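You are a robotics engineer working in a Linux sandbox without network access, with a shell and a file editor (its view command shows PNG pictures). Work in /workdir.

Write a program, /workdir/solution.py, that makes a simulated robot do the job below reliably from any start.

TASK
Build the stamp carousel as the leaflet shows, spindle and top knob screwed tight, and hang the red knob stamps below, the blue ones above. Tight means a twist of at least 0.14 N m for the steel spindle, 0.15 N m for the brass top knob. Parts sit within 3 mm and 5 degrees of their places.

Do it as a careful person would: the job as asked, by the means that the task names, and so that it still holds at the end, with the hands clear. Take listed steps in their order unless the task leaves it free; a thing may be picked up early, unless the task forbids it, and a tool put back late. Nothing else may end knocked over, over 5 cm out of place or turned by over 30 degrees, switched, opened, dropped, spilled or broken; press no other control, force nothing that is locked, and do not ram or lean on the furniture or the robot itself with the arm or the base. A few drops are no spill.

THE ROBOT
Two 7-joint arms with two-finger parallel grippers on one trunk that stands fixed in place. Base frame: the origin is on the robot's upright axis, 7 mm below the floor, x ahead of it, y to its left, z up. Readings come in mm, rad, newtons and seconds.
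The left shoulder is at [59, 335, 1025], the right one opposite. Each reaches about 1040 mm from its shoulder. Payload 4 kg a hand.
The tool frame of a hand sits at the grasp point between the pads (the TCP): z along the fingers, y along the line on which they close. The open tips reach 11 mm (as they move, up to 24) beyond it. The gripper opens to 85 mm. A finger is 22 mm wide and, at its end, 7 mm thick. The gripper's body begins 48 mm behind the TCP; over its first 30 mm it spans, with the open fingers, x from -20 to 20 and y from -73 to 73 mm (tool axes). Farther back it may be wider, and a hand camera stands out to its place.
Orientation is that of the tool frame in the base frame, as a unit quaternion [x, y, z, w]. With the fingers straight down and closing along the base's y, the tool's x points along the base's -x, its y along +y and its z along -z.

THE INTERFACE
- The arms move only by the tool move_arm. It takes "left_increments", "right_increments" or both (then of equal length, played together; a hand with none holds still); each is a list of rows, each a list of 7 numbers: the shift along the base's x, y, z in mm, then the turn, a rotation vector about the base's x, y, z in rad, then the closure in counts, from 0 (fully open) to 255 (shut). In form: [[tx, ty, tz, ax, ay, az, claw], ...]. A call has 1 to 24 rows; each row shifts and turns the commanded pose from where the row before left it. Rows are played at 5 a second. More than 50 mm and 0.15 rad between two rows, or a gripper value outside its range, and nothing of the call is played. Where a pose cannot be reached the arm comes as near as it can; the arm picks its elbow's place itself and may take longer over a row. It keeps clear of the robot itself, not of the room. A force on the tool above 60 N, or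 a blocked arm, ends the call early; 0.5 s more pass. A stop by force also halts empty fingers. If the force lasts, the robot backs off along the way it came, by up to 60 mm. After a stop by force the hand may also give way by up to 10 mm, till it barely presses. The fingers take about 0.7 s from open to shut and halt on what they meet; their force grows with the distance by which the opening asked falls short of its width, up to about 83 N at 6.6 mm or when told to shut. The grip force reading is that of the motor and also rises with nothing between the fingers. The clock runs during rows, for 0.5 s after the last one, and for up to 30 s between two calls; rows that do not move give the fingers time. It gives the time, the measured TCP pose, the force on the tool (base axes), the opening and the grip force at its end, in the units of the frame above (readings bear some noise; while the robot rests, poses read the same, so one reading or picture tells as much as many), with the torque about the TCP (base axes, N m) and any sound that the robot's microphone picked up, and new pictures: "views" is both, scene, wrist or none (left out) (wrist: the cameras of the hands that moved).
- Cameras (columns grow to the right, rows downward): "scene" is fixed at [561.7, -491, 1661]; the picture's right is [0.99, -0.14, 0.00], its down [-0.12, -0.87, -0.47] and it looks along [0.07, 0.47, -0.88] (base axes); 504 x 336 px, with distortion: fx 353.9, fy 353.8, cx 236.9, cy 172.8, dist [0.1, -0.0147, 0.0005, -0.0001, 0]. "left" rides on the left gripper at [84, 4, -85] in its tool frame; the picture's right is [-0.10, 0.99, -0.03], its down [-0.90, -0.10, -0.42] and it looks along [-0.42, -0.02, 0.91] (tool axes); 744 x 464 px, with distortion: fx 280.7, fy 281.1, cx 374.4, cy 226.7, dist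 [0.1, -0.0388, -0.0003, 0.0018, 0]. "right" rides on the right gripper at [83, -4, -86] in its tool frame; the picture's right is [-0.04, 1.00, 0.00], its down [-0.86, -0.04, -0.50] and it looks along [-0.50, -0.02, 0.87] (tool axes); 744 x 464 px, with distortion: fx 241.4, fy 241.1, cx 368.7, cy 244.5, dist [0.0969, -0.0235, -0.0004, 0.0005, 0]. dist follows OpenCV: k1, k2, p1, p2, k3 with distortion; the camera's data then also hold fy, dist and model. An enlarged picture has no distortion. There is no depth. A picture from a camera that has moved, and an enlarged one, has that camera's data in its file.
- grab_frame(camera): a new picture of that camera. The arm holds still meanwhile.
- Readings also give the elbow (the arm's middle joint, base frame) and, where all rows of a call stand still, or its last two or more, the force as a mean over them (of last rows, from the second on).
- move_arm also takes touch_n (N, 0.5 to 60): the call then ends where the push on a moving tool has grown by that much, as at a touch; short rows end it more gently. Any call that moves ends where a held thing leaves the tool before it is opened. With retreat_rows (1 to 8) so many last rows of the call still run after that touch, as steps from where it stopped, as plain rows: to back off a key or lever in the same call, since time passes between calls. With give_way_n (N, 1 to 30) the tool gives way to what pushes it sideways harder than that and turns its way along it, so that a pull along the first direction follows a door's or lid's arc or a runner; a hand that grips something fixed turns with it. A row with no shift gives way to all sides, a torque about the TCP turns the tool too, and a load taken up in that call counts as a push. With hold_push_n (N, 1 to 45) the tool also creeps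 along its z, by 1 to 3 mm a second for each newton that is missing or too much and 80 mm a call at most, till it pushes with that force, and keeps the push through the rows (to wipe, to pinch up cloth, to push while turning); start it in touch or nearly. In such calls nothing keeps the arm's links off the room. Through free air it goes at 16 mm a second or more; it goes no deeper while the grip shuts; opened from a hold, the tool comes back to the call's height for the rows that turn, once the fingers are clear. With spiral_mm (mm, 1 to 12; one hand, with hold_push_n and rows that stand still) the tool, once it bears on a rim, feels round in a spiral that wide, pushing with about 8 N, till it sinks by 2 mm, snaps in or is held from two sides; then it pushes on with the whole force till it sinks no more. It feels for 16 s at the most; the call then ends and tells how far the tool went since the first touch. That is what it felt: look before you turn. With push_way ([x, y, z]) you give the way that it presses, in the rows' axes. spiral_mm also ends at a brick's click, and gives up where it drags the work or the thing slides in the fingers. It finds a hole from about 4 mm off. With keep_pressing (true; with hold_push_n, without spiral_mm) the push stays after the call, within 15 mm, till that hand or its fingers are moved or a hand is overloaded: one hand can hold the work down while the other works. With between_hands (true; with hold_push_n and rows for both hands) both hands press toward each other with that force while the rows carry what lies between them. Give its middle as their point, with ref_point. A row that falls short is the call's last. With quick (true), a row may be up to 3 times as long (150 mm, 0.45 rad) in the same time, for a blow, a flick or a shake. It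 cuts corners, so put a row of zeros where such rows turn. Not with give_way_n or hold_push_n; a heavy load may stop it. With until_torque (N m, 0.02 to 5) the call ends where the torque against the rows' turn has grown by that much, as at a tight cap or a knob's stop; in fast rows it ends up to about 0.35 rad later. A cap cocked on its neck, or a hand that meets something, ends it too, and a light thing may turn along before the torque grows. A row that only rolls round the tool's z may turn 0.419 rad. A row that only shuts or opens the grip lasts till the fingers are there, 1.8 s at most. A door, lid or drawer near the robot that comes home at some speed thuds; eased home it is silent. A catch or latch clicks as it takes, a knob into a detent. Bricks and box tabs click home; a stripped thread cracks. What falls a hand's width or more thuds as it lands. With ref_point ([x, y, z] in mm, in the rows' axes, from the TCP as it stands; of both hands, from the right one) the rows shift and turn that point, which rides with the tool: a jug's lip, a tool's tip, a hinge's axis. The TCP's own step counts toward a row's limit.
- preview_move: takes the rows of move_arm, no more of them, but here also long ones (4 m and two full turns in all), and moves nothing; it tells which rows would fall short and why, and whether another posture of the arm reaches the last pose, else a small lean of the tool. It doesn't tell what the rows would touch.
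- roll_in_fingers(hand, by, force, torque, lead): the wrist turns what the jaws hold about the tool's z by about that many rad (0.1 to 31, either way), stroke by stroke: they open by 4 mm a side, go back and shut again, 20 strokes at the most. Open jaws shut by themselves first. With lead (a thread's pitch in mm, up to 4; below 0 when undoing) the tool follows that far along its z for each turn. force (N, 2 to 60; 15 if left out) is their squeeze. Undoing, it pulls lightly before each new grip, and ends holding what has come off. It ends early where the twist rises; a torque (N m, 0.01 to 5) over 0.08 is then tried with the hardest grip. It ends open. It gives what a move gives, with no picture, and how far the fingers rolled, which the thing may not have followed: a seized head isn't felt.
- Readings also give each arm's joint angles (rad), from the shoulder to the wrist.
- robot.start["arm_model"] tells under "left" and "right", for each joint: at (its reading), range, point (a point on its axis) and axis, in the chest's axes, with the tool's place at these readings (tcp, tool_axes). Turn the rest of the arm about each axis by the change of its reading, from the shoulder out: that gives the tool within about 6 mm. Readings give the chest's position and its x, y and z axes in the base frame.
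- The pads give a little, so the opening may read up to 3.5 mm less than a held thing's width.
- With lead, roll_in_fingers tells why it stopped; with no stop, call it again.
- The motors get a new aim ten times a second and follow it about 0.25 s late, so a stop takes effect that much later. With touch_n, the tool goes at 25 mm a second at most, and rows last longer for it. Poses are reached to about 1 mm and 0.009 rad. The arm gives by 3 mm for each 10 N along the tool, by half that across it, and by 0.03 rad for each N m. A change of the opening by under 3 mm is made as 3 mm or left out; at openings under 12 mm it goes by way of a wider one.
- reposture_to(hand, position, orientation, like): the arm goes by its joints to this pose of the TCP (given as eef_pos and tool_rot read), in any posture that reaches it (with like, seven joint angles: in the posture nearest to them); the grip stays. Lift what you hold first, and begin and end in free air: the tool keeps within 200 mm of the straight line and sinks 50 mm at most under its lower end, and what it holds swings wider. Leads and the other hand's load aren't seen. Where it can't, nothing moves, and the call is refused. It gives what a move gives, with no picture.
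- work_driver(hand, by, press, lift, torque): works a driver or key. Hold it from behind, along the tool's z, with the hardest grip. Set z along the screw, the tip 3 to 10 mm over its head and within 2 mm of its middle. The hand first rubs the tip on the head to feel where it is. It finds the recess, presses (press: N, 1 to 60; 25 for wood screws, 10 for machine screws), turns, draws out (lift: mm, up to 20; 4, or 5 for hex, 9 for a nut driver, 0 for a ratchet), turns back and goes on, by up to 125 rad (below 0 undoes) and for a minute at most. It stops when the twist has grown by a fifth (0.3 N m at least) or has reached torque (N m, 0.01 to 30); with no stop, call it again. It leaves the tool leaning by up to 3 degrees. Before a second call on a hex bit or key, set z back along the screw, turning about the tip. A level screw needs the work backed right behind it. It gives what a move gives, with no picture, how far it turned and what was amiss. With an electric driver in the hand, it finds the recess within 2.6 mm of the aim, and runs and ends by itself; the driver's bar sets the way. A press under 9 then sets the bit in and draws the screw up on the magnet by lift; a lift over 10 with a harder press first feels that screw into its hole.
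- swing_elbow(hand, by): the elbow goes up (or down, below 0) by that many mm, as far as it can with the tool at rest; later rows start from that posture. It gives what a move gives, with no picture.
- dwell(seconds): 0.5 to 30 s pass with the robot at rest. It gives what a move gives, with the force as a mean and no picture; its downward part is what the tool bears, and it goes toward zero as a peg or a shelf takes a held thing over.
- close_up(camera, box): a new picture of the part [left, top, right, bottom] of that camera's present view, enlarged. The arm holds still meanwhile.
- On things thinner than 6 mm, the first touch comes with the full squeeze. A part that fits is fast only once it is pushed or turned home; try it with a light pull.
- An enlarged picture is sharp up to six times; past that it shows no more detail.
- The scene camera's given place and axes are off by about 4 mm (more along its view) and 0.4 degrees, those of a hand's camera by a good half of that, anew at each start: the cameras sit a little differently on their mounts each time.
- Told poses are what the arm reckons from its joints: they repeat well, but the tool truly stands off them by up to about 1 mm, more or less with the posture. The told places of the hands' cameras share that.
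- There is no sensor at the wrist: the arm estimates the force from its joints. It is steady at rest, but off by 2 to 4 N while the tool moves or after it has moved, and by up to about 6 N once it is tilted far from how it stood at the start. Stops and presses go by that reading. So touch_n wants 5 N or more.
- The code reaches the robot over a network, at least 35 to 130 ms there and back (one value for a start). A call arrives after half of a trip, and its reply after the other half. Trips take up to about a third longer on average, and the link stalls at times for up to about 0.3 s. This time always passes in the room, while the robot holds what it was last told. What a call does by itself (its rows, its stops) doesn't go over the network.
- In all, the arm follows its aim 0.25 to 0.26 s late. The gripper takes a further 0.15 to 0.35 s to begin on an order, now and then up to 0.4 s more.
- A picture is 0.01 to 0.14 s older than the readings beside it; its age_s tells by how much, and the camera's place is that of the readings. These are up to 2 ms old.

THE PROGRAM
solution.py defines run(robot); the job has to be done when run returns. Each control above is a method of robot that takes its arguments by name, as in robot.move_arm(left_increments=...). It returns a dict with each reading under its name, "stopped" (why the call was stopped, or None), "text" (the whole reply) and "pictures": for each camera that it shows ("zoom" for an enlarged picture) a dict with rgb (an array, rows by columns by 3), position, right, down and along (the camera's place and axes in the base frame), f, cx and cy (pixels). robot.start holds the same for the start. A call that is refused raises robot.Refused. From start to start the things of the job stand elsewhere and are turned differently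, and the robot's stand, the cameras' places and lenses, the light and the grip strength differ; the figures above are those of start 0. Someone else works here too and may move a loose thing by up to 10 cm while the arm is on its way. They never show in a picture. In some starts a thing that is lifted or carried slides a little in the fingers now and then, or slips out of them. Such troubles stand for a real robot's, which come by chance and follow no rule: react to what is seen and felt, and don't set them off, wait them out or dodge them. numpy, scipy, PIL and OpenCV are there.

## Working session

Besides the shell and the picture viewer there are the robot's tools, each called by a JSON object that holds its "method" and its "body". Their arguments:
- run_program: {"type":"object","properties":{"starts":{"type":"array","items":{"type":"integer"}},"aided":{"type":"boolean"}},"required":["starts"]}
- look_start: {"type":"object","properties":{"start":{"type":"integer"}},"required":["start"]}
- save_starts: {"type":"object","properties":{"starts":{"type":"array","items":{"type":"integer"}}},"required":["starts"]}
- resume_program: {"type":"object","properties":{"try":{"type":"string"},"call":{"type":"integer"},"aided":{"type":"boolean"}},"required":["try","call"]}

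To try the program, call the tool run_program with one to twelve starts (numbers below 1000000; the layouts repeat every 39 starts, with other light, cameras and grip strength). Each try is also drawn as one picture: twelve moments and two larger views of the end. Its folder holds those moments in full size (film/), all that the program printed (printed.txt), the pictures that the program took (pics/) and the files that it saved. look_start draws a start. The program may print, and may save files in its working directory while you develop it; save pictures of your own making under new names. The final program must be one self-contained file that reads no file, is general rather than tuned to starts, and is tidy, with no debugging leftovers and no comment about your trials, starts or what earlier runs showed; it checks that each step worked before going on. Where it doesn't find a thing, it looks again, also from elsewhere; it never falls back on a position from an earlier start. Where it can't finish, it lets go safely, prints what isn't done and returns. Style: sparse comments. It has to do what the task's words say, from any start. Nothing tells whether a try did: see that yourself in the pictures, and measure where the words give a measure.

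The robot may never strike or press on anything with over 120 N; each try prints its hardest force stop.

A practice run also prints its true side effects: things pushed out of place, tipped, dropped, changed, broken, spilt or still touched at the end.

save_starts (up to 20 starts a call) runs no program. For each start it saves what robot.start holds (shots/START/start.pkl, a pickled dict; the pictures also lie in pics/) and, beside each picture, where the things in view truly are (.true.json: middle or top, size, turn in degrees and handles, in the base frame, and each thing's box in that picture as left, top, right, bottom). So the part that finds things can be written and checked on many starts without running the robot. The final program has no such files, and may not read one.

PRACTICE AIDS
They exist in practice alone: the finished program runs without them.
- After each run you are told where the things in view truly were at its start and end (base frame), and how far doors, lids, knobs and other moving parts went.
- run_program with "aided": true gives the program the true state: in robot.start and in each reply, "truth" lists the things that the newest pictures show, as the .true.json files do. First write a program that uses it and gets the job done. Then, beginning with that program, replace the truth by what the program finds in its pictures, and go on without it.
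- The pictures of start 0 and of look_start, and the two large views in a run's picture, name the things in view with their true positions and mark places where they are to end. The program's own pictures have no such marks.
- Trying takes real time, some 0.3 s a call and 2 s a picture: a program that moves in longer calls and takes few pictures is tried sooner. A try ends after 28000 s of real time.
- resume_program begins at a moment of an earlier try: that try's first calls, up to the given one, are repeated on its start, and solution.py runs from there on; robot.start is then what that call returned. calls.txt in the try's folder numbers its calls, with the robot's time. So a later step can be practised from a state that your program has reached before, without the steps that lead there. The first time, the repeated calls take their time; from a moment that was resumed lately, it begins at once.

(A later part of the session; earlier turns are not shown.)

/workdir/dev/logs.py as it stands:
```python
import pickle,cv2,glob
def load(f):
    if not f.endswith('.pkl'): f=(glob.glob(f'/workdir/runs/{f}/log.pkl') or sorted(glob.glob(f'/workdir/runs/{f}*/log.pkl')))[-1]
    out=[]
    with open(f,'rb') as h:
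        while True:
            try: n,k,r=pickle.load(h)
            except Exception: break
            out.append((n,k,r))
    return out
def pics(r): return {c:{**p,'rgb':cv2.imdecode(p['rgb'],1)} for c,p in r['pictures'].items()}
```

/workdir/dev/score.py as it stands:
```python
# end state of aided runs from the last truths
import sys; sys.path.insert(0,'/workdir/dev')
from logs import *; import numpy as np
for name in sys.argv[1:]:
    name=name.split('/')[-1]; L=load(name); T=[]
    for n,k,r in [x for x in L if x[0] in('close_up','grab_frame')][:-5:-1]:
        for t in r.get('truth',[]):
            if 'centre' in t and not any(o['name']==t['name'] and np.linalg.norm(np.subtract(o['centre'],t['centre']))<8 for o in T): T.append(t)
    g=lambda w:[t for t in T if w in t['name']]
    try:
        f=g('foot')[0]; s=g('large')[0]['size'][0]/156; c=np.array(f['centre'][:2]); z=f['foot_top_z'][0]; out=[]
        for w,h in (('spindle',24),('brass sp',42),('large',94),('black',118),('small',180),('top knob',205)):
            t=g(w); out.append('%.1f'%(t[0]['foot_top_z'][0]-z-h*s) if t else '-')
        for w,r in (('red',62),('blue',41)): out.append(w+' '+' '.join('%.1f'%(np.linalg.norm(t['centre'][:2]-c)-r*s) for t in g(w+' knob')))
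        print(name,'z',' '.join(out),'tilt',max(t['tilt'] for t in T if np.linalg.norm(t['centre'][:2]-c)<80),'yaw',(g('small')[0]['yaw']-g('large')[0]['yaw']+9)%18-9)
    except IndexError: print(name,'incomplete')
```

{"method": "run_program", "body": {"starts": [138,139,140,141,142,143,144,145,146,147,148], "aided": true}}

```text
start 138: the program ran to its end; ended at 1050 s after 471 calls; force stops 0; side effects: none; picture: runs/033_start138/film.png
truly, at the start (base frame, mm): iron carousel foot middle [527.0, -10.0, 772.0], turned -106.0 degrees; brass spacer tube middle [501.0, -187.0, 779.0], turned 146.0 degrees; large slotted wheel middle [623.0, 361.0, 764.0], turned 177.0 degrees; red knob stamp middle [471.0, -114.0, 784.0], turned -89.0 degrees; red knob stamp middle [372.0, 22.0, 784.0], turned 32.0 degrees; red knob stamp middle [391.0, -222.0, 784.0], turned -150.0 degrees; red knob stamp middle [342.0, -266.0, 777.0], turned -95.0 degrees; red knob stamp middle [550.0, -228.0, 784.0], turned 138.0 degrees; black spacer tube middle [667.0, 40.0, 784.0], turned -178.0 degrees; small slotted wheel middle [395.0, 223.0, 766.0], turned -139.0 degrees; blue knob stamp middle [640.0, -89.0, 784.0], turned -66.0 degrees; blue knob stamp middle [368.0, -349.0, 777.0], turned -56.0 degrees; blue knob stamp middle [621.0, -165.0, 784.0], turned 89.0 degrees; blue knob stamp middle [665.0, -252.0, 784.0], turned 77.0 degrees; steel spindle middle [624.0, 143.0, 846.0], turned -25.0 degrees; brass top knob middle [416.0, 92.0, 767.0], turned 142.0 degrees
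truly, at the end (base frame, mm): iron carousel foot middle [526.0, -10.0, 772.0], turned -114.0 degrees; large slotted wheel middle [526.0, -10.0, 856.0], turned 136.0 degrees; red knob stamp middle [484.0, 32.0, 834.0], turned -44.0 degrees; red knob stamp middle [553.0, 43.0, 834.0], turned 18.0 degrees; red knob stamp middle [584.0, -19.0, 834.0], turned -158.0 degrees; red knob stamp middle [535.0, -69.0, 834.0], turned -86.0 degrees; red knob stamp middle [474.0, -38.0, 834.0], turned 165.0 degrees; black spacer tube middle [526.0, -10.0, 897.0], turned 174.0 degrees; small slotted wheel middle [526.0, -10.0, 938.0], turned -152.0 degrees; blue knob stamp middle [544.0, -44.0, 917.0], turned 37.0 degrees; blue knob stamp middle [508.0, 24.0, 917.0], turned -148.0 degrees; blue knob stamp middle [492.0, -28.0, 917.0], turned 86.0 degrees; blue knob stamp middle [561.0, 8.0, 917.0], turned 90.0 degrees; steel spindle middle [526.0, -10.0, 869.0], turned -47.0 degrees; brass top knob middle [526.0, -10.0, 963.0], turned 88.0 degrees
1049s The carousel is built and all stamps hang on it.

start 139: the program ran to its end; ended at 795 s after 362 calls; force stops 0; side effects: none; picture: runs/033_start139/film.png
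truly, at the start (base frame, mm): iron carousel foot middle [384.0, 42.0, 760.0], turned -160.0 degrees; brass spacer tube middle [425.0, 203.0, 768.0], turned 54.0 degrees; large slotted wheel middle [448.0, 409.0, 754.0], turned -87.0 degrees; red knob stamp middle [490.0, 211.0, 774.0], turned -3.0 degrees; red knob stamp middle [299.0, -58.0, 769.0], turned -97.0 degrees; red knob stamp middle [456.0, -153.0, 774.0], turned -138.0 degrees; red knob stamp middle [588.0, 46.0, 774.0], turned -31.0 degrees; red knob stamp middle [600.0, -175.0, 774.0], turned -142.0 degrees; black spacer tube middle [511.0, 255.0, 773.0], turned -56.0 degrees; small slotted wheel middle [608.0, 368.0, 754.0], turned -25.0 degrees; blue knob stamp middle [555.0, -249.0, 774.0], turned -91.0 degrees; blue knob stamp middle [528.0, -200.0, 774.0], turned -135.0 degrees; blue knob stamp middle [307.0, -253.0, 774.0], turned -172.0 degrees; blue knob stamp middle [411.0, -263.0, 774.0], turned -100.0 degrees; steel spindle middle [595.0, 169.0, 836.0], turned 149.0 degrees; brass top knob middle [377.0, 214.0, 755.0], turned 175.0 degrees
truly, at the end (base frame, mm): iron carousel foot middle [384.0, 43.0, 760.0], turned -161.0 degrees; brass spacer tube middle [384.0, 43.0, 809.0], turned 9.0 degrees; large slotted wheel middle [384.0, 43.0, 846.0], turned -148.0 degrees; red knob stamp middle [337.0, 81.0, 824.0], turned -27.0 degrees; red knob stamp middle [357.0, -64.0, 759.0], turned -90.0 degrees; red knob stamp middle [333.0, 10.0, 824.0], turned -106.0 degrees; red knob stamp middle [405.0, 98.0, 824.0], turned -68.0 degrees; red knob stamp middle [399.0, -15.0, 824.0], turned -97.0 degrees; black spacer tube middle [511.0, 255.0, 773.0], turned -56.0 degrees; small slotted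 wheel middle [608.0, 368.0, 754.0], turned -25.0 degrees; blue knob stamp middle [555.0, -249.0, 774.0], turned -91.0 degrees; blue knob stamp middle [528.0, -200.0, 774.0], turned -135.0 degrees; blue knob stamp middle [307.0, -253.0, 774.0], turned -172.0 degrees; blue knob stamp middle [411.0, -263.0, 774.0], turned -100.0 degrees; steel spindle middle [384.0, 43.0, 859.0], turned -59.0 degrees; brass top knob middle [377.0, 214.0, 755.0], turned 175.0 degrees
594s Setback: the red stamp cannot be placed as it is held.
595s Setback: the part left the fingers.
792s Stopped: no loose red stamp was found.
792s Not done: the black tube is not on; the small wheel is not on; the knob is not on; the spindle is not tight; 1 of the red stamps are not in place; 4 of the blue stamps are not in place.

start 140: the program ran to its end; ended at 1160 s after 512 calls; force stops 0; side effects: none; picture: runs/033_start140/film.png
truly, at the start (base frame, mm): iron carousel foot middle [452.0, -57.0, 774.0], turned -72.0 degrees; brass spacer tube middle [472.0, -273.0, 782.0], turned 83.0 degrees; large slotted wheel middle [557.0, 296.0, 768.0], turned -116.0 degrees; red knob stamp middle [387.0, -202.0, 788.0], turned -22.0 degrees; red knob stamp middle [531.0, -125.0, 788.0], turned -160.0 degrees; red knob stamp middle [547.0, -201.0, 788.0], turned 95.0 degrees; red knob stamp middle [540.0, -289.0, 788.0], turned 171.0 degrees; red knob stamp middle [560.0, -22.0, 788.0], turned 162.0 degrees; black spacer tube middle [415.0, 248.0, 787.0], turned 60.0 degrees; small slotted wheel middle [305.0, 208.0, 768.0], turned -114.0 degrees; blue knob stamp middle [511.0, -356.0, 788.0], turned 54.0 degrees; blue knob stamp middle [310.0, -50.0, 788.0], turned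 117.0 degrees; blue knob stamp middle [302.0, -140.0, 788.0], turned -99.0 degrees; blue knob stamp middle [448.0, -220.0, 788.0], turned -23.0 degrees; steel spindle middle [551.0, 72.0, 851.0], turned -96.0 degrees; brass top knob middle [321.0, 103.0, 769.0], turned 149.0 degrees
truly, at the end (base frame, mm): iron carousel foot middle [452.0, -57.0, 774.0], turned -78.0 degrees; brass spacer tube middle [452.0, -56.0, 824.0], turned 92.0 degrees; large slotted wheel middle [452.0, -57.0, 862.0], turned -18.0 degrees; red knob stamp middle [453.0, -118.0, 839.0], turned -7.0 degrees; red knob stamp middle [511.0, -75.0, 839.0], turned -133.0 degrees; red knob stamp middle [416.0, -7.0, 839.0], turned 161.0 degrees; red knob stamp middle [394.0, -76.0, 839.0], turned -170.0 degrees; red knob stamp middle [488.0, -7.0, 839.0], turned 51.0 degrees; black spacer tube middle [452.0, -57.0, 905.0], turned -6.0 degrees; small slotted wheel middle [452.0, -57.0, 948.0], turned -35.0 degrees; blue knob stamp middle [429.0, -91.0, 925.0], turned 93.0 degrees; blue knob stamp middle [485.0, -80.0, 925.0], turned 38.0 degrees; blue knob stamp middle [418.0, -34.0, 925.0], turned 18.0 degrees; blue knob stamp middle [475.0, -24.0, 925.0], turned -13.0 degrees; steel spindle middle [452.0, -57.0, 875.0], turned -135.0 degrees; brass top knob middle [452.0, -57.0, 974.0], turned 95.0 degrees
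1051s Setback: the part left the fingers.
1159s The carousel is built and all stamps hang on it.

start 141: the program ran to its end; ended at 1297 s after 583 calls; force stops 0; side effects: none; picture: runs/033_start141/film.png
truly, at the start (base frame, mm): iron carousel foot middle [550.0, 38.0, 759.0], turned -96.0 degrees; brass spacer tube middle [401.0, 153.0, 767.0], turned 109.0 degrees; large slotted wheel middle [546.0, 311.0, 754.0], turned 83.0 degrees; red knob stamp middle [406.0, -260.0, 772.0], turned 132.0 degrees; red knob stamp middle [400.0, 80.0, 772.0], turned -112.0 degrees; red knob stamp middle [558.0, -175.0, 772.0], turned -20.0 degrees; red knob stamp middle [422.0, -31.0, 772.0], turned -38.0 degrees; red knob stamp middle [455.0, -269.0, 772.0], turned -6.0 degrees; black spacer tube middle [515.0, 116.0, 771.0], turned 81.0 degrees; small slotted wheel middle [353.0, 271.0, 754.0], turned -153.0 degrees; blue knob stamp middle [352.0, -264.0, 772.0], turned 145.0 degrees; blue knob stamp middle [370.0, -207.0, 772.0], turned -103.0 degrees; blue knob stamp middle [578.0, -230.0, 772.0], turned 116.0 degrees; blue knob stamp middle [467.0, -353.0, 747.0], turned -9.0 degrees; steel spindle middle [570.0, 147.0, 831.0], turned 179.0 degrees; brass top knob middle [483.0, 203.0, 755.0], turned 172.0 degrees
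truly, at the end (base frame, mm): iron carousel foot middle [549.0, 39.0, 759.0], turned -129.0 degrees; brass spacer tube middle [549.0, 39.0, 805.0], turned 127.0 degrees; large slotted wheel middle [550.0, 39.0, 841.0], turned 161.0 degrees; red knob stamp middle [496.0, 59.0, 820.0], turned 113.0 degrees; red knob stamp middle [550.0, 96.0, 820.0], turned -99.0 degrees; red knob stamp middle [583.0, -8.0, 820.0], turned 30.0 degrees; red knob stamp middle [604.0, 56.0, 820.0], turned -6.0 degrees; red knob stamp middle [515.0, -6.0, 820.0], turned -13.0 degrees; black spacer tube middle [549.0, 39.0, 880.0], turned -53.0 degrees; small slotted wheel middle [549.0, 39.0, 920.0], turned 143.0 degrees; blue knob stamp middle [579.0, 16.0, 899.0], turned 63.0 degrees; blue knob stamp middle [519.0, 62.0, 899.0], turned -154.0 degrees; blue knob stamp middle [527.0, 9.0, 899.0], turned 124.0 degrees; blue knob stamp middle [572.0, 69.0, 899.0], turned -17.0 degrees; steel spindle middle [549.0, 39.0, 853.0], turned -123.0 degrees; brass top knob middle [549.0, 39.0, 944.0], turned -96.0 degrees
1002s Setback: the part left the fingers.
1297s The carousel is built and all stamps hang on it.

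start 142: the program ran to its end; ended at 1060 s after 470 calls; force stops 0; side effects: none; picture: runs/033_start142/film.png
truly, at the start (base frame, mm): iron carousel foot middle [488.0, 141.0, 765.0], turned -71.0 degrees; brass spacer tube middle [497.0, 39.0, 773.0], turned -54.0 degrees; large slotted wheel middle [532.0, 455.0, 759.0], turned -149.0 degrees; red knob stamp middle [355.0, -84.0, 774.0], turned 33.0 degrees; red knob stamp middle [646.0, -116.0, 778.0], turned 50.0 degrees; red knob stamp middle [410.0, -199.0, 778.0], turned 174.0 degrees; red knob stamp middle [385.0, 134.0, 778.0], turned 42.0 degrees; red knob stamp middle [621.0, 92.0, 778.0], turned 31.0 degrees; black spacer tube middle [668.0, 61.0, 778.0], turned 140.0 degrees; small slotted wheel middle [378.0, 423.0, 759.0], turned 71.0 degrees; blue knob stamp middle [555.0, -194.0, 778.0], turned 81.0 degrees; blue knob stamp middle [559.0, -14.0, 778.0], turned 9.0 degrees; blue knob stamp middle [456.0, -82.0, 778.0], turned 105.0 degrees; blue knob stamp middle [501.0, -183.0, 778.0], turned 141.0 degrees; steel spindle middle [606.0, 268.0, 840.0], turned 58.0 degrees; brass top knob middle [651.0, 220.0, 760.0], turned -1.0 degrees
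truly, at the end (base frame, mm): iron carousel foot middle [488.0, 142.0, 765.0], turned -75.0 degrees; brass spacer tube middle [488.0, 143.0, 814.0], turned -163.0 degrees; large slotted wheel middle [488.0, 142.0, 851.0], turned -64.0 degrees; red knob stamp middle [435.0, 170.0, 829.0], turned 80.0 degrees; red knob stamp middle [515.0, 89.0, 829.0], turned 92.0 degrees; red knob stamp middle [446.0, 99.0, 829.0], turned -142.0 degrees; red knob stamp middle [498.0, 201.0, 829.0], turned 152.0 degrees; red knob stamp middle [547.0, 152.0, 829.0], turned 24.0 degrees; black spacer tube middle [488.0, 142.0, 892.0], turned 122.0 degrees; small slotted wheel middle [488.0, 142.0, 934.0], turned 45.0 degrees; blue knob stamp middle [460.0, 115.0, 912.0], turned 111.0 degrees; blue knob stamp middle [461.0, 170.0, 912.0], turned 9.0 degrees; blue knob stamp middle [516.0, 170.0, 912.0], turned 30.0 degrees; blue knob stamp middle [516.0, 114.0, 912.0], turned 51.0 degrees; steel spindle middle [488.0, 142.0, 864.0], turned -159.0 degrees; brass top knob middle [488.0, 142.0, 959.0], turned 172.0 degrees
605s Setback: the black tube did not go on.
1059s The carousel is built and all stamps hang on it.

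start 143: the program ran to its end; ended at 1230 s after 549 calls; force stops 0; side effects: none; picture: runs/033_start143/film.png
truly, at the start (base frame, mm): iron carousel foot middle [526.0, -42.0, 762.0], turned -104.0 degrees; brass spacer tube middle [625.0, -230.0, 770.0], turned -3.0 degrees; large slotted wheel middle [648.0, 259.0, 756.0], turned -65.0 degrees; red knob stamp middle [533.0, -279.0, 775.0], turned 62.0 degrees; red knob stamp middle [384.0, -75.0, 775.0], turned 69.0 degrees; red knob stamp middle [464.0, -330.0, 775.0], turned 54.0 degrees; red knob stamp middle [541.0, -345.0, 775.0], turned 67.0 degrees; red knob stamp middle [370.0, 12.0, 775.0], turned -16.0 degrees; black spacer tube middle [618.0, -100.0, 775.0], turned 166.0 degrees; small slotted wheel middle [417.0, 226.0, 756.0], turned -10.0 degrees; blue knob stamp middle [666.0, -18.0, 775.0], turned 176.0 degrees; blue knob stamp middle [596.0, 79.0, 775.0], turned 10.0 degrees; blue knob stamp middle [421.0, -359.0, 775.0], turned 43.0 degrees; blue knob stamp middle [402.0, -207.0, 775.0], turned 129.0 degrees; steel spindle middle [651.0, 94.0, 838.0], turned 40.0 degrees; brass top knob middle [460.0, 75.0, 757.0], turned 144.0 degrees
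truly, at the end (base frame, mm): iron carousel foot middle [526.0, -42.0, 762.0], turned -105.0 degrees; brass spacer tube middle [526.0, -42.0, 811.0], turned 26.0 degrees; large slotted wheel middle [526.0, -42.0, 848.0], turned 59.0 degrees; red knob stamp middle [470.0, -66.0, 826.0], turned 86.0 degrees; red knob stamp middle [486.0, 3.0, 826.0], turned -8.0 degrees; red knob stamp middle [532.0, -102.0, 826.0], turned 90.0 degrees; red knob stamp middle [585.0, -56.0, 826.0], turned 73.0 degrees; red knob stamp middle [557.0, 10.0, 826.0], turned -17.0 degrees; black spacer tube middle [526.0, -42.0, 891.0], turned -135.0 degrees; small slotted wheel middle [526.0, -42.0, 933.0], turned -13.0 degrees; blue knob stamp middle [487.0, -33.0, 911.0], turned 133.0 degrees; blue knob stamp middle [535.0, -3.0, 911.0], turned -19.0 degrees; blue knob stamp middle [565.0, -51.0, 911.0], turned 0.0 degrees; blue knob stamp middle [517.0, -81.0, 911.0], turned 160.0 degrees; steel spindle middle [526.0, -42.0, 862.0], turned -98.0 degrees; brass top knob middle [526.0, -42.0, 959.0], turned -83.0 degrees
392s Setback: the large wheel is not on the carousel.
624s Setback: the part left the fingers.
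1229s The carousel is built and all stamps hang on it.

start 144: the program ran to its end; ended at 1111 s after 484 calls; force stops 0; side effects: none; picture: runs/033_start144/film.png
truly, at the start (base frame, mm): iron carousel foot middle [382.0, 24.0, 767.0], turned 10.0 degrees; brass spacer tube middle [512.0, 220.0, 774.0], turned 66.0 degrees; large slotted wheel middle [532.0, 326.0, 761.0], turned 102.0 degrees; red knob stamp middle [622.0, -216.0, 780.0], turned 6.0 degrees; red knob stamp middle [519.0, -41.0, 780.0], turned 124.0 degrees; red knob stamp middle [623.0, -66.0, 780.0], turned -152.0 degrees; red knob stamp middle [431.0, -134.0, 780.0], turned 121.0 degrees; red knob stamp middle [461.0, -268.0, 780.0], turned 140.0 degrees; black spacer tube middle [507.0, -4.0, 779.0], turned 138.0 degrees; small slotted wheel middle [384.0, 247.0, 761.0], turned 14.0 degrees; blue knob stamp middle [317.0, -152.0, 772.0], turned -103.0 degrees; blue knob stamp middle [402.0, -234.0, 780.0], turned -71.0 degrees; blue knob stamp middle [606.0, 115.0, 780.0], turned 3.0 degrees; blue knob stamp middle [618.0, -145.0, 780.0], turned -50.0 degrees; steel spindle middle [572.0, 200.0, 843.0], turned 55.0 degrees; brass top knob middle [485.0, 69.0, 762.0], turned -73.0 degrees
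truly, at the end (base frame, mm): iron carousel foot middle [382.0, 24.0, 767.0], turned 9.0 degrees; brass spacer tube middle [382.0, 24.0, 816.0], turned 20.0 degrees; large slotted wheel middle [382.0, 24.0, 853.0], turned 78.0 degrees; red knob stamp middle [443.0, 30.0, 831.0], turned 41.0 degrees; red knob stamp middle [396.0, 85.0, 831.0], turned 127.0 degrees; red knob stamp middle [336.0, -17.0, 831.0], turned -95.0 degrees; red knob stamp middle [330.0, 54.0, 831.0], turned 150.0 degrees; red knob stamp middle [406.0, -31.0, 831.0], turned 88.0 degrees; black spacer tube middle [382.0, 24.0, 896.0], turned 123.0 degrees; small slotted wheel middle [382.0, 24.0, 938.0], turned 6.0 degrees; blue knob stamp middle [422.0, 28.0, 916.0], turned -170.0 degrees; blue knob stamp middle [342.0, 20.0, 916.0], turned 55.0 degrees; blue knob stamp middle [378.0, 64.0, 916.0], turned -51.0 degrees; blue knob stamp middle [386.0, -16.0, 916.0], turned 16.0 degrees; steel spindle middle [382.0, 24.0, 867.0], turned 75.0 degrees; brass top knob middle [382.0, 24.0, 964.0], turned -95.0 degrees
1111s The carousel is built and all stamps hang on it.

start 145: the program ran to its end; ended at 1483 s after 700 calls; force stops 0; side effects: none; picture: runs/033_start145/film.png
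truly, at the start (base frame, mm): iron carousel foot middle [492.0, 71.0, 769.0], turned -41.0 degrees; brass spacer tube middle [542.0, -11.0, 776.0], turned -133.0 degrees; large slotted wheel middle [585.0, 403.0, 764.0], turned 136.0 degrees; red knob stamp middle [352.0, 134.0, 774.0], turned 109.0 degrees; red knob stamp middle [377.0, -243.0, 778.0], turned 136.0 degrees; red knob stamp middle [523.0, -78.0, 782.0], turned -46.0 degrees; red knob stamp middle [659.0, -5.0, 782.0], turned 67.0 degrees; red knob stamp middle [422.0, -48.0, 782.0], turned 169.0 degrees; black spacer tube middle [372.0, 443.0, 774.0], turned -40.0 degrees; small slotted wheel middle [382.0, 333.0, 764.0], turned 80.0 degrees; blue knob stamp middle [553.0, -187.0, 782.0], turned 134.0 degrees; blue knob stamp middle [611.0, -102.0, 782.0], turned 149.0 degrees; blue knob stamp middle [473.0, -194.0, 782.0], turned -65.0 degrees; blue knob stamp middle [666.0, -176.0, 782.0], turned 60.0 degrees; steel spindle middle [631.0, 198.0, 841.0], turned 123.0 degrees; brass top knob middle [601.0, 72.0, 764.0], turned -90.0 degrees
truly, at the end (base frame, mm): iron carousel foot middle [492.0, 73.0, 769.0], turned -41.0 degrees; brass spacer tube middle [493.0, 73.0, 815.0], turned -103.0 degrees; large slotted wheel middle [493.0, 74.0, 851.0], turned -150.0 degrees; red knob stamp middle [449.0, 111.0, 830.0], turned 82.0 degrees; red knob stamp middle [505.0, 18.0, 830.0], turned 57.0 degrees; red knob stamp middle [443.0, 45.0, 830.0], turned -16.0 degrees; red knob stamp middle [549.0, 67.0, 830.0], turned 47.0 degrees; red knob stamp middle [516.0, 127.0, 830.0], turned 155.0 degrees; black spacer tube middle [492.0, 74.0, 890.0], turned -26.0 degrees; small slotted wheel middle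 [492.0, 74.0, 930.0], turned 47.0 degrees; blue knob stamp middle [520.0, 48.0, 909.0], turned -120.0 degrees; blue knob stamp middle [517.0, 102.0, 909.0], turned 107.0 degrees; blue knob stamp middle [464.0, 99.0, 909.0], turned -151.0 degrees; blue knob stamp middle [466.0, 47.0, 909.0], turned 78.0 degrees; steel spindle middle [492.0, 73.0, 863.0], turned -117.0 degrees; brass top knob middle [492.0, 73.0, 954.0], turned 34.0 degrees
95s Setback: the part left the fingers.
484s Setback: the large wheel is not on the carousel.
858s Setback: the knob is not on the carousel.
937s Setback: there is no room to put the knob down.
1021s Setback: the knob is not screwed down tight.
1482s The carousel is built and all stamps hang on it.

start 146: the program ran to its end; ended at 816 s after 415 calls; force stops 0; side effects: none; picture: runs/033_start146/film.png
truly, at the start (base frame, mm): iron carousel foot middle [633.0, 3.0, 771.0], turned 92.0 degrees; brass spacer tube middle [406.0, 74.0, 779.0], turned 49.0 degrees; large slotted wheel middle [566.0, 312.0, 765.0], turned 36.0 degrees; red knob stamp middle [399.0, 19.0, 785.0], turned -1.0 degrees; red knob stamp middle [365.0, -153.0, 785.0], turned 53.0 degrees; red knob stamp middle [354.0, -56.0, 781.0], turned -105.0 degrees; red knob stamp middle [373.0, -253.0, 785.0], turned 23.0 degrees; red knob stamp middle [582.0, -307.0, 785.0], turned -32.0 degrees; black spacer tube middle [413.0, -113.0, 784.0], turned 147.0 degrees; small slotted wheel middle [405.0, 322.0, 765.0], turned 9.0 degrees; blue knob stamp middle [464.0, 100.0, 785.0], turned -1.0 degrees; blue knob stamp middle [606.0, -225.0, 785.0], turned 149.0 degrees; blue knob stamp middle [433.0, -158.0, 785.0], turned 70.0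 degrees; blue knob stamp middle [449.0, -279.0, 785.0], turned -55.0 degrees; steel spindle middle [659.0, 128.0, 849.0], turned -105.0 degrees; brass top knob middle [467.0, 180.0, 766.0], turned -23.0 degrees
truly, at the end (base frame, mm): iron carousel foot middle [633.0, 3.0, 771.0], turned 92.0 degrees; large slotted wheel middle [632.0, 3.0, 859.0], turned 53.0 degrees; red knob stamp middle [598.0, 54.0, 837.0], turned 33.0 degrees; red knob stamp middle [631.0, -58.0, 837.0], turned 50.0 degrees; red knob stamp middle [670.0, 52.0, 837.0], turned -8.0 degrees; red knob stamp middle [574.0, -14.0, 837.0], turned 25.0 degrees; red knob stamp middle [691.0, -16.0, 837.0], turned -36.0 degrees; black spacer tube middle [632.0, 3.0, 902.0], turned 42.0 degrees; small slotted wheel middle [633.0, 3.0, 945.0], turned 106.0 degrees; blue knob stamp middle [464.0, 100.0, 785.0], turned -1.0 degrees; blue knob stamp middle [606.0, -225.0, 785.0], turned 149.0 degrees; blue knob stamp middle [433.0, -158.0, 785.0], turned 70.0 degrees; blue knob stamp middle [449.0, -279.0, 785.0], turned -55.0 degrees; steel spindle middle [633.0, 3.0, 873.0], turned -32.0 degrees; brass top knob middle [467.0, 180.0, 766.0], turned -23.0 degrees
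705s Setback: the place of the knob is out of reach.
705s Setback: the place of the knob is out of reach.
705s Setback: the place of the knob is out of reach.
767s Setback: the place of the knob is out of reach.
767s Setback: the place of the knob is out of reach.
767s Setback: the place of the knob is out of reach.
813s Setback: the place of the knob is out of reach.
813s Setback: the place of the knob is out of reach.
813s Stopped: the place of the knob is out of reach.
813s Not done: the knob is not on; the spindle is not tight; 4 of the blue stamps are not in place.

start 147: the program ran to its end; ended at 1131 s after 476 calls; force stops 0; side effects: none; picture: runs/033_start147/film.png
truly, at the start (base frame, mm): iron carousel foot middle [539.0, 51.0, 772.0], turned -79.0 degrees; brass spacer tube middle [391.0, 95.0, 780.0], turned 12.0 degrees; large slotted wheel middle [608.0, 361.0, 766.0], turned 72.0 degrees; red knob stamp middle [560.0, -168.0, 785.0], turned -139.0 degrees; red knob stamp middle [394.0, 23.0, 785.0], turned -18.0 degrees; red knob stamp middle [516.0, -114.0, 785.0], turned 88.0 degrees; red knob stamp middle [561.0, -270.0, 785.0], turned -168.0 degrees; red knob stamp middle [670.0, -171.0, 785.0], turned 120.0 degrees; black spacer tube middle [525.0, 232.0, 784.0], turned -91.0 degrees; small slotted wheel middle [414.0, 346.0, 766.0], turned 31.0 degrees; blue knob stamp middle [494.0, -257.0, 785.0], turned 2.0 degrees; blue knob stamp middle [654.0, 26.0, 785.0], turned 115.0 degrees; blue knob stamp middle [486.0, -288.0, 785.0], turned 98.0 degrees; blue knob stamp middle [640.0, -43.0, 785.0], turned 98.0 degrees; steel spindle middle [656.0, 145.0, 847.0], turned 53.0 degrees; brass top knob middle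 [518.0, 139.0, 767.0], turned -53.0 degrees
truly, at the end (base frame, mm): iron carousel foot middle [539.0, 50.0, 772.0], turned -88.0 degrees; brass spacer tube middle [538.0, 50.0, 821.0], turned 35.0 degrees; large slotted wheel middle [539.0, 50.0, 857.0], turned 148.0 degrees; red knob stamp middle [488.0, 81.0, 836.0], turned -81.0 degrees; red knob stamp middle [553.0, 108.0, 836.0], turned -17.0 degrees; red knob stamp middle [598.0, 54.0, 836.0], turned 107.0 degrees; red knob stamp middle [561.0, -6.0, 836.0], turned -145.0 degrees; red knob stamp middle [493.0, 11.0, 836.0], turned 146.0 degrees; black spacer tube middle [539.0, 50.0, 899.0], turned -130.0 degrees; small slotted wheel middle [539.0, 50.0, 941.0], turned 4.0 degrees; blue knob stamp middle [500.0, 47.0, 919.0], turned -10.0 degrees; blue knob stamp middle [537.0, 90.0, 919.0], turned 43.0 degrees; blue knob stamp middle [542.0, 10.0, 919.0], turned 148.0 degrees; blue knob stamp middle [578.0, 52.0, 919.0], turned 147.0 degrees; steel spindle middle [539.0, 50.0, 871.0], turned 47.0 degrees; brass top knob middle [539.0, 50.0, 967.0], turned 3.0 degrees
1130s The carousel is built and all stamps hang on it.

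start 148: the program ran to its end; ended at 1220 s after 552 calls; force stops 0; side effects: none; picture: runs/033_start148/film.png
truly, at the start (base frame, mm): iron carousel foot middle [392.0, 44.0, 771.0], turned -85.0 degrees; brass spacer tube middle [414.0, 234.0, 779.0], turned 158.0 degrees; large slotted wheel middle [497.0, 384.0, 765.0], turned 172.0 degrees; red knob stamp middle [271.0, 268.0, 784.0], turned 29.0 degrees; red knob stamp middle [395.0, -219.0, 784.0], turned -68.0 degrees; red knob stamp middle [425.0, -268.0, 784.0], turned -21.0 degrees; red knob stamp middle [544.0, -183.0, 784.0], turned -90.0 degrees; red knob stamp middle [302.0, -3.0, 784.0], turned 66.0 degrees; black spacer tube middle [516.0, 26.0, 784.0], turned -169.0 degrees; small slotted wheel middle [286.0, 359.0, 765.0], turned 60.0 degrees; blue knob stamp middle [409.0, -112.0, 784.0], turned 75.0 degrees; blue knob stamp middle [385.0, -164.0, 784.0], turned 26.0 degrees; blue knob stamp middle [273.0, -188.0, 784.0], turned -140.0 degrees; blue knob stamp middle [536.0, 57.0, 784.0], turned 114.0 degrees; steel spindle middle [529.0, 155.0, 848.0], turned -54.0 degrees; brass top knob middle [344.0, 194.0, 766.0], turned 11.0 degrees
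truly, at the end (base frame, mm): iron carousel foot middle [392.0, 44.0, 771.0], turned -92.0 degrees; brass spacer tube middle [392.0, 44.0, 821.0], turned 136.0 degrees; large slotted wheel middle [393.0, 44.0, 858.0], turned -121.0 degrees; red knob stamp middle [449.0, 68.0, 836.0], turned 7.0 degrees; red knob stamp middle [333.0, 58.0, 836.0], turned 24.0 degrees; red knob stamp middle [361.0, -9.0, 836.0], turned 37.0 degrees; red knob stamp middle [432.0, -2.0, 836.0], turned -19.0 degrees; red knob stamp middle [387.0, 105.0, 836.0], turned 160.0 degrees; black spacer tube middle [392.0, 44.0, 901.0], turned 125.0 degrees; small slotted wheel middle [392.0, 44.0, 943.0], turned 4.0 degrees; blue knob stamp middle [352.0, 41.0, 921.0], turned 54.0 degrees; blue knob stamp middle [395.0, 4.0, 921.0], turned 45.0 degrees; blue knob stamp middle [432.0, 46.0, 921.0], turned 180.0 degrees; blue knob stamp middle [389.0, 83.0, 921.0], turned 75.0 degrees; steel spindle middle [392.0, 44.0, 872.0], turned -105.0 degrees; brass top knob middle [392.0, 44.0, 969.0], turned -39.0 degrees
873s Setback: the part left the fingers.
1219s The carousel is built and all stamps hang on it.
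```

```bash
cd /workdir && python3 dev/score.py runs/033_*
```

```text
033_start138 z 0.1 0.9 0.2 0.3 1.1 1.2 red 0.2 0.3 -0.5 0.5 -0.2 blue -0.7 -0.7 -0.7 0.2 tilt 0 yaw 0.0
033_start139 z -0.4 0.1 0.4 -115.0 -175.4 -199.7 red 0.0 49.9 0.3 -1.5 -0.5 blue 298.4 242.5 265.9 267.2 tilt 0 yaw -3.0
033_start140 z 0.2 0.3 0.6 0.8 1.2 1.3 red -0.6 0.1 0.0 -0.6 0.0 blue 0.3 -0.5 0.3 -0.5 tilt 0 yaw 1.0
033_start141 z 0.8 0.2 1.2 1.1 0.8 0.8 red -0.6 -0.2 0.8 0.3 -0.8 blue -0.0 -0.0 -0.6 -0.0 tilt 0 yaw 0.0
033_start142 z -0.2 -0.7 0.0 -0.2 -0.2 0.6 red -0.1 -0.5 0.1 -0.2 -0.2 blue -0.8 -0.8 -0.1 -0.1 tilt 0 yaw 1.0
033_start143 z 0.5 -0.2 0.8 0.3 0.5 0.9 red 0.1 -0.6 -0.5 -0.2 -0.3 blue -0.2 -0.2 -0.2 -0.2 tilt 0 yaw 0.0
033_start144 z 0.5 -0.2 0.8 0.3 0.5 0.9 red 0.5 1.8 0.8 -0.8 -0.8 blue -0.0 -0.0 -0.0 -0.0 tilt 0 yaw 0.0
033_start145 z 0.8 0.2 0.2 1.1 0.8 0.8 red 0.2 -0.7 -0.8 0.1 1.9 blue -0.3 0.4 0.4 -1.1 tilt 0 yaw -1.0
033_start146 z 0.2 0.3 0.6 0.8 1.2 -203.7 red 0.3 -0.6 -0.2 -0.2 -0.6 blue 154.1 188.9 216.0 296.0 tilt 0 yaw -1.0
033_start147 z 0.8 0.3 1.0 0.8 1.8 1.6 red -0.3 -0.3 -0.9 0.2 0.3 blue -0.6 0.4 0.4 -0.6 tilt 0 yaw 0.0
033_start148 z 0.3 0.5 0.2 0.5 0.3 0.6 red 0.6 -0.6 0.2 -0.2 -0.0 blue -0.4 -0.4 -0.4 -1.4 tilt 0 yaw -1.0
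```

```bash
cd /workdir; grep -n -B6 -A40 "cannot be placed" runs/033_start139/notes.txt | grep -v "hung\|File\|~~\|\^" | cut -c1-150 | head -48; echo; grep -h "wring\| roll " runs/033_start141/notes.txt | grep -v '!' | sed 's/the twist at the wrist//; s/((.*//; s/\[.*\]//; s/to the torque asked for//' | cut -c1-100; echo; grep "fetch\|survey" runs/033_start146/notes.txt | head -14; grep "fetch knob\|survey" runs/020_start29/notes.txt
```

```text
118-278 582s fetch red stamp 0.0302 0.247 1.6
119-281 588s pick red stamp right -0.2 [294.9 -55.7 789.6] [0.5 0.7 0.1] 0.739
120:284 594s >>> Setback: the red stamp cannot be placed as it is held.
121-286 595s      ! move_arm stopped in row 1 (right hand): the held thing left the tool; the comma
122-286 595s >>> Setback: the part left the fingers.
123-314 644s   watch [0.6 1.9 -0.5] [-0.8 -2.2 1.8] (0.47 0.71 0.17 0.72) (-75.5)
128-314 644s       cand red stamp 0.377 0.459 [356.0 -63.9 759.6] 100.2
129-314 644s       cand red stamp 0.261 0.459 [356.0 -63.9 759.6] 100.2
130-314 644s again [0.0 -3.0 0.0] (red stamp)
131-338 718s   watch [-0.2 -0.0 -0.1] [-0.9 -0.9 -0.2] (0.46 0.72 0.05 0.71) (-75.5)
136-338 718s       cand red stamp 0.333 0.448 [356.5 -63.5 760.0] 101.4
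137-338 718s again [0.0 0.0 0.0] (red stamp)
138-362 792s   watch [-0.0 -0.1 -0.2] [-0.9 -1.4 -0.1] (0.46 0.72 0.01 0.72) (-75.5)
143-362 792s       cand red stamp 0.338 0.457 [356.6 -63.6 760.1] 101.4
144-362 792s again [0.0 0.0 0.0] (red stamp)
145-362 792s >>> Stopped: no loose red stamp was found.
146-362 792s n.py", line 1822, in build
147-    self.fill(self.built[LARGE_WHEEL])
150-    if not self.persist(self.next_stamp, wheel):
153-    return step(*arguments)
155-    self.hang(wheel, empty)
158-    arm, choice = self.fetch(STAMPS[wheel.shape], [way_in(wheel, slot) for slot in slots])

57 142s   roll 8.7 4  15.2 None (foot -96 sp 123 knob 268 
60 182s   roll 8.7 4  15.2 None (foot -96 sp 344 knob 268 
63 223s   roll 8.7 4  15.2 None (foot -96 sp 205 knob 268 
66 265s   roll 8.7 4  14.8 None (foot -96 sp 66 knob 268 
69 312s   roll 7.2 5  15.2  rose  (foot -102 sp 8 knob 274 
74 318s   wring 0.25 (foot -108 sp 6 knob 280 
79 325s   wring 0.26 (foot -117 sp 6 knob 289 
372 786s   roll 8.7 4  36.0 None (foot -117 sp 6 knob 151 
375 826s   roll 8.7 4  37.6 None (foot -117 sp 6 knob 12 
378 867s   roll 8.7 4  36.0 None (foot -117 sp 6 knob 234 
381 908s   roll 8.7 4  36.0 None (foot -117 sp 6 knob 95 
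384 956s   roll 7.3 5  37.2  rose  (foot -121 sp 7 knob 33 
389 963s   wring 0.4 (foot -129 sp 6 knob 33 

32 52s survey 1.0 [538.1 29.8 753.4] [637.4 4.4 753.9] ([-2.3 -1.2 -0.5] [2.7 -0.9 -1.3]) ()
32 52s fetch spindle 0.647 2.6 3.3
109 339s fetch brass tube 0.188 3.1 3.4
133 379s fetch large wheel 0.135 2.7 2.9
175 438s fetch red stamp 6.89e-05 0.0624 0.0626
203 476s fetch red stamp 3.41e-07 0.178 0.204
228 514s fetch red stamp 1.67e-05 0.0765 0.228
251 545s fetch red stamp 0.00595 2.2 2.5
280 589s fetch red stamp 0.000114 5.3 5.5
305 625s fetch black tube 0.000198 2.1 2.3
329 663s fetch small wheel 1.52e-07 0.492 0.727
354 705s fetch knob 0.0946 1000.0 1000.1
354 705s fetch knob 1.2 1000.0 1001.2
354 705s fetch knob 1.2 1000.0 1001.2
32 53s survey 0.997 [536.0 26.3 753.7] [634.8 3.1 755.9] ([-1.1 2.0 -1.6] [1.7 -0.7 -2.6]) ()
301 660s fetch knob 0.0816 4.0 4.1
```

```bash
cd /workdir && grep -n -B14 -A52 "knob is not on" runs/033_start145/notes.txt | grep -v "hung" | cut -c1-170 | head -60
```

```text
162-392 814s pick small wheel left -0.2 [381.1 333.8 768.8] [0.7 -1.4 -0.3] 0.757
163-399 824s   watch [0.1 0.7 0.3] [0.9 -0.1 -0.5] (0.57 0.58 0.27 0.7 0.75) (66.6)
164-399 824s   sight 0.704 [-0.2 0.2 -0.4] 0.151
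165-402 827s   watch [0.1 -0.1 0.1] [1.1 0.6 -0.7] (0.56 0.63 0.26 0.68 0.8) (66.6)
166-402 827s   sight 0.698 [-0.0 -0.0 0.2] 0.101
167-406 838s   lowered -1.4 [-3.0 1.1 3.4]
168-410 841s   watch [0.1 -0.1 -0.1] [1.2 0.6 -0.5] (0.56 0.57 0.28 0.73 0.69 0.7) (66.6 -41.2)
169-410 841s   confirm small wheel [0.1 -0.1 -0.9] 0.708
170-410 841s fetch knob 2.2 1.66e-06 2.2
171-413 848s pick knob left 0 [601.3 73.3 769.7] [0.1 -0.4 0.0] 0.657
172-418 856s      ! move_arm stopped in row 4 (left hand): the held thing left the tool; the comman
173-418 856s      ! heard thud
174-422 858s   watch [-0.1 -0.8 0.7] [1.4 0.9 -2.3] (0.54 0.54 0.26 0.69 0.73 0.73 0.6) (66.6 -41.0)
175-422 858s   confirm knob [0.0 -0.0 2.3] 0.061
176:422 858s >>> Setback: the knob is not on the carousel.
177-448 904s   watch [-0.2 0.6 -0.1] [1.1 0.5 -0.1] (0.49 0.47 0.32 0.7 0.75 0.75) (66.6 -41.1)
183-448 904s       cand knob 0.515 0.618 [644.2 3.8 764.4] 71.9
184-448 904s again [0.0 0.0 0.0] ()
185-457 923s inspect knob 0.669 [643.3 3.0 764.0] 71.5
186-457 923s fetch knob 1000.0 0.509 8.5
187-457 923s move over knob 3.6 -0.998
188-462 932s pick knob right -0.998 [640.6 7.6 765.7] [0.2 0.0 -0.7] 0.598
189-465 937s >>> Setback: there is no room to put the knob down.
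190-469 942s   watch [-0.2 0.7 -0.2] [-0.5 0.0 0.9] (0.33 0.46 0.24 0.68 0.69 0.71) (66.6 -41.1)
191-469 942s   sight 0.715 [-0.4 -0.4 0.3] 1.4
192-472 945s   watch [-0.0 0.1 -0.1] [-0.6 0.7 1.0] (0.35 0.44 0.23 0.69 0.69 0.72) (66.6 -41.1)
193-472 945s   sight 0.727 [0.2 0.1 -0.3] 0.0708
194-475 948s   watch [-0.1 0.1 0.0] [-0.6 0.8 0.9] (0.37 0.43 0.22 0.68 0.71 0.71) (66.6 -41.1)
195-475 948s   sight 0.74 [0.1 -0.2 -0.2] 0.102
196-477 954s      ! move_arm stopped in row 10 (right hand): the force on the tool changed by as mu
197-478 955s   lowered 6.9 [-2.8 2.5 -0.1]
198-482 957s   watch [0.2 -0.1 -0.1] [-0.4 0.8 0.9] (0.41 0.31 0.2 0.68 0.69 0.72 0.74) (66.6 -41.1)
199-482 957s   confirm knob [-0.1 0.1 6.0] 0.762
200-484 977s      ! roll_in_fingers the grip shut on nothing
201-485 977s   roll 0.192 1 [493.4 47.3 974.6] 0 the grip shut on nothing (foot -41 sp 284 knob 280 ((492.0 72.0)))
202-490 985s   wring 0 (foot -41 sp 284 knob 226 ((492.0 72.0)))
203-495 990s   wring 0 (foot -41 sp 284 knob 226 ((492.0 72.0)))
204-500 996s   wring -0.01 (foot -41 sp 284 knob 225 ((492.0 72.0)))
205-505 1001s   wring 0 (foot -41 sp 284 knob 225 ((492.0 73.0)))
206-510 1006s   wring 0 (foot -41 sp 284 knob 226 ((492.0 73.0)))
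207-515 1011s   wring 0.01 (foot -41 sp 284 knob 225 ((492.0 73.0)))
208-520 1017s   wring 0 (foot -41 sp 284 knob 226 ((492.0 73.0)))
209-525 1021s   watch [-0.2 -2.9 -1.0] [-0.8 1.5 0.8] (0.47 0.18 0 0.69 0.68 0.71 0.76) (67.1 -40.5)
210-525 1021s   confirm knob [0.2 0.0 5.7] 0.766
211-525 1021s >>> Setback: the knob is not screwed down tight.
212-551 1067s   watch [0.1 0.2 0.9] [0.5 -1.2 0.7] (0.45 0.37 0.39 0.68 0.77 0.75 0.27) (67.2 -40.4)
218-551 1067s again [0.0 0.0 0.0] ()
219-553 1067s   watch [-0.0 -0.0 -0.1] [0.7 -0.4 1.2] (0.47 0.39 0.36 0.68 0.77 0.75 0.27) (67.2 -40.4)
220-553 1067s   confirm knob [0.0 0.1 5.8] 0.733
221-556 1080s pick knob left 0 [493.0 73.4 960.0] [-2.3 0.0 0.1] 0.651
222-560 1119s   roll 8.7 4 [491.6 73.2 976.4] 38.2 None (foot -41 sp 284 knob 88 ((492.0 73.0)))
223-563 1158s   roll 8.7 4 [492.7 73.0 976.3] 38.2 None (foot -41 sp 284 knob 310 ((492.0 73.0)))
224-566 1199s   roll 8.7 4 [492.9 73.4 975.9] 38.2 None (foot -41 sp 284 knob 171 ((492.0 73.0)))
225-569 1239s   roll 8.7 4 [491.5 73.4 974.6] 38.2 None (foot -41 sp 284 knob 32 ((492.0 73.0)))
226-571 1274s      ! roll_in_fingers the twist at the wrist rose to the torque asked for
227-572 1274s   roll 5.2 4 [492.0 73.5 973.3] 38.2 the twist at the wrist rose to the torque asked for (foot -41 sp 286 knob 79 ((492.0 73.0)))
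228-577 1282s   wring 0.36 (foot -41 sp 284 knob 75 ((492.0 73.0)))
```

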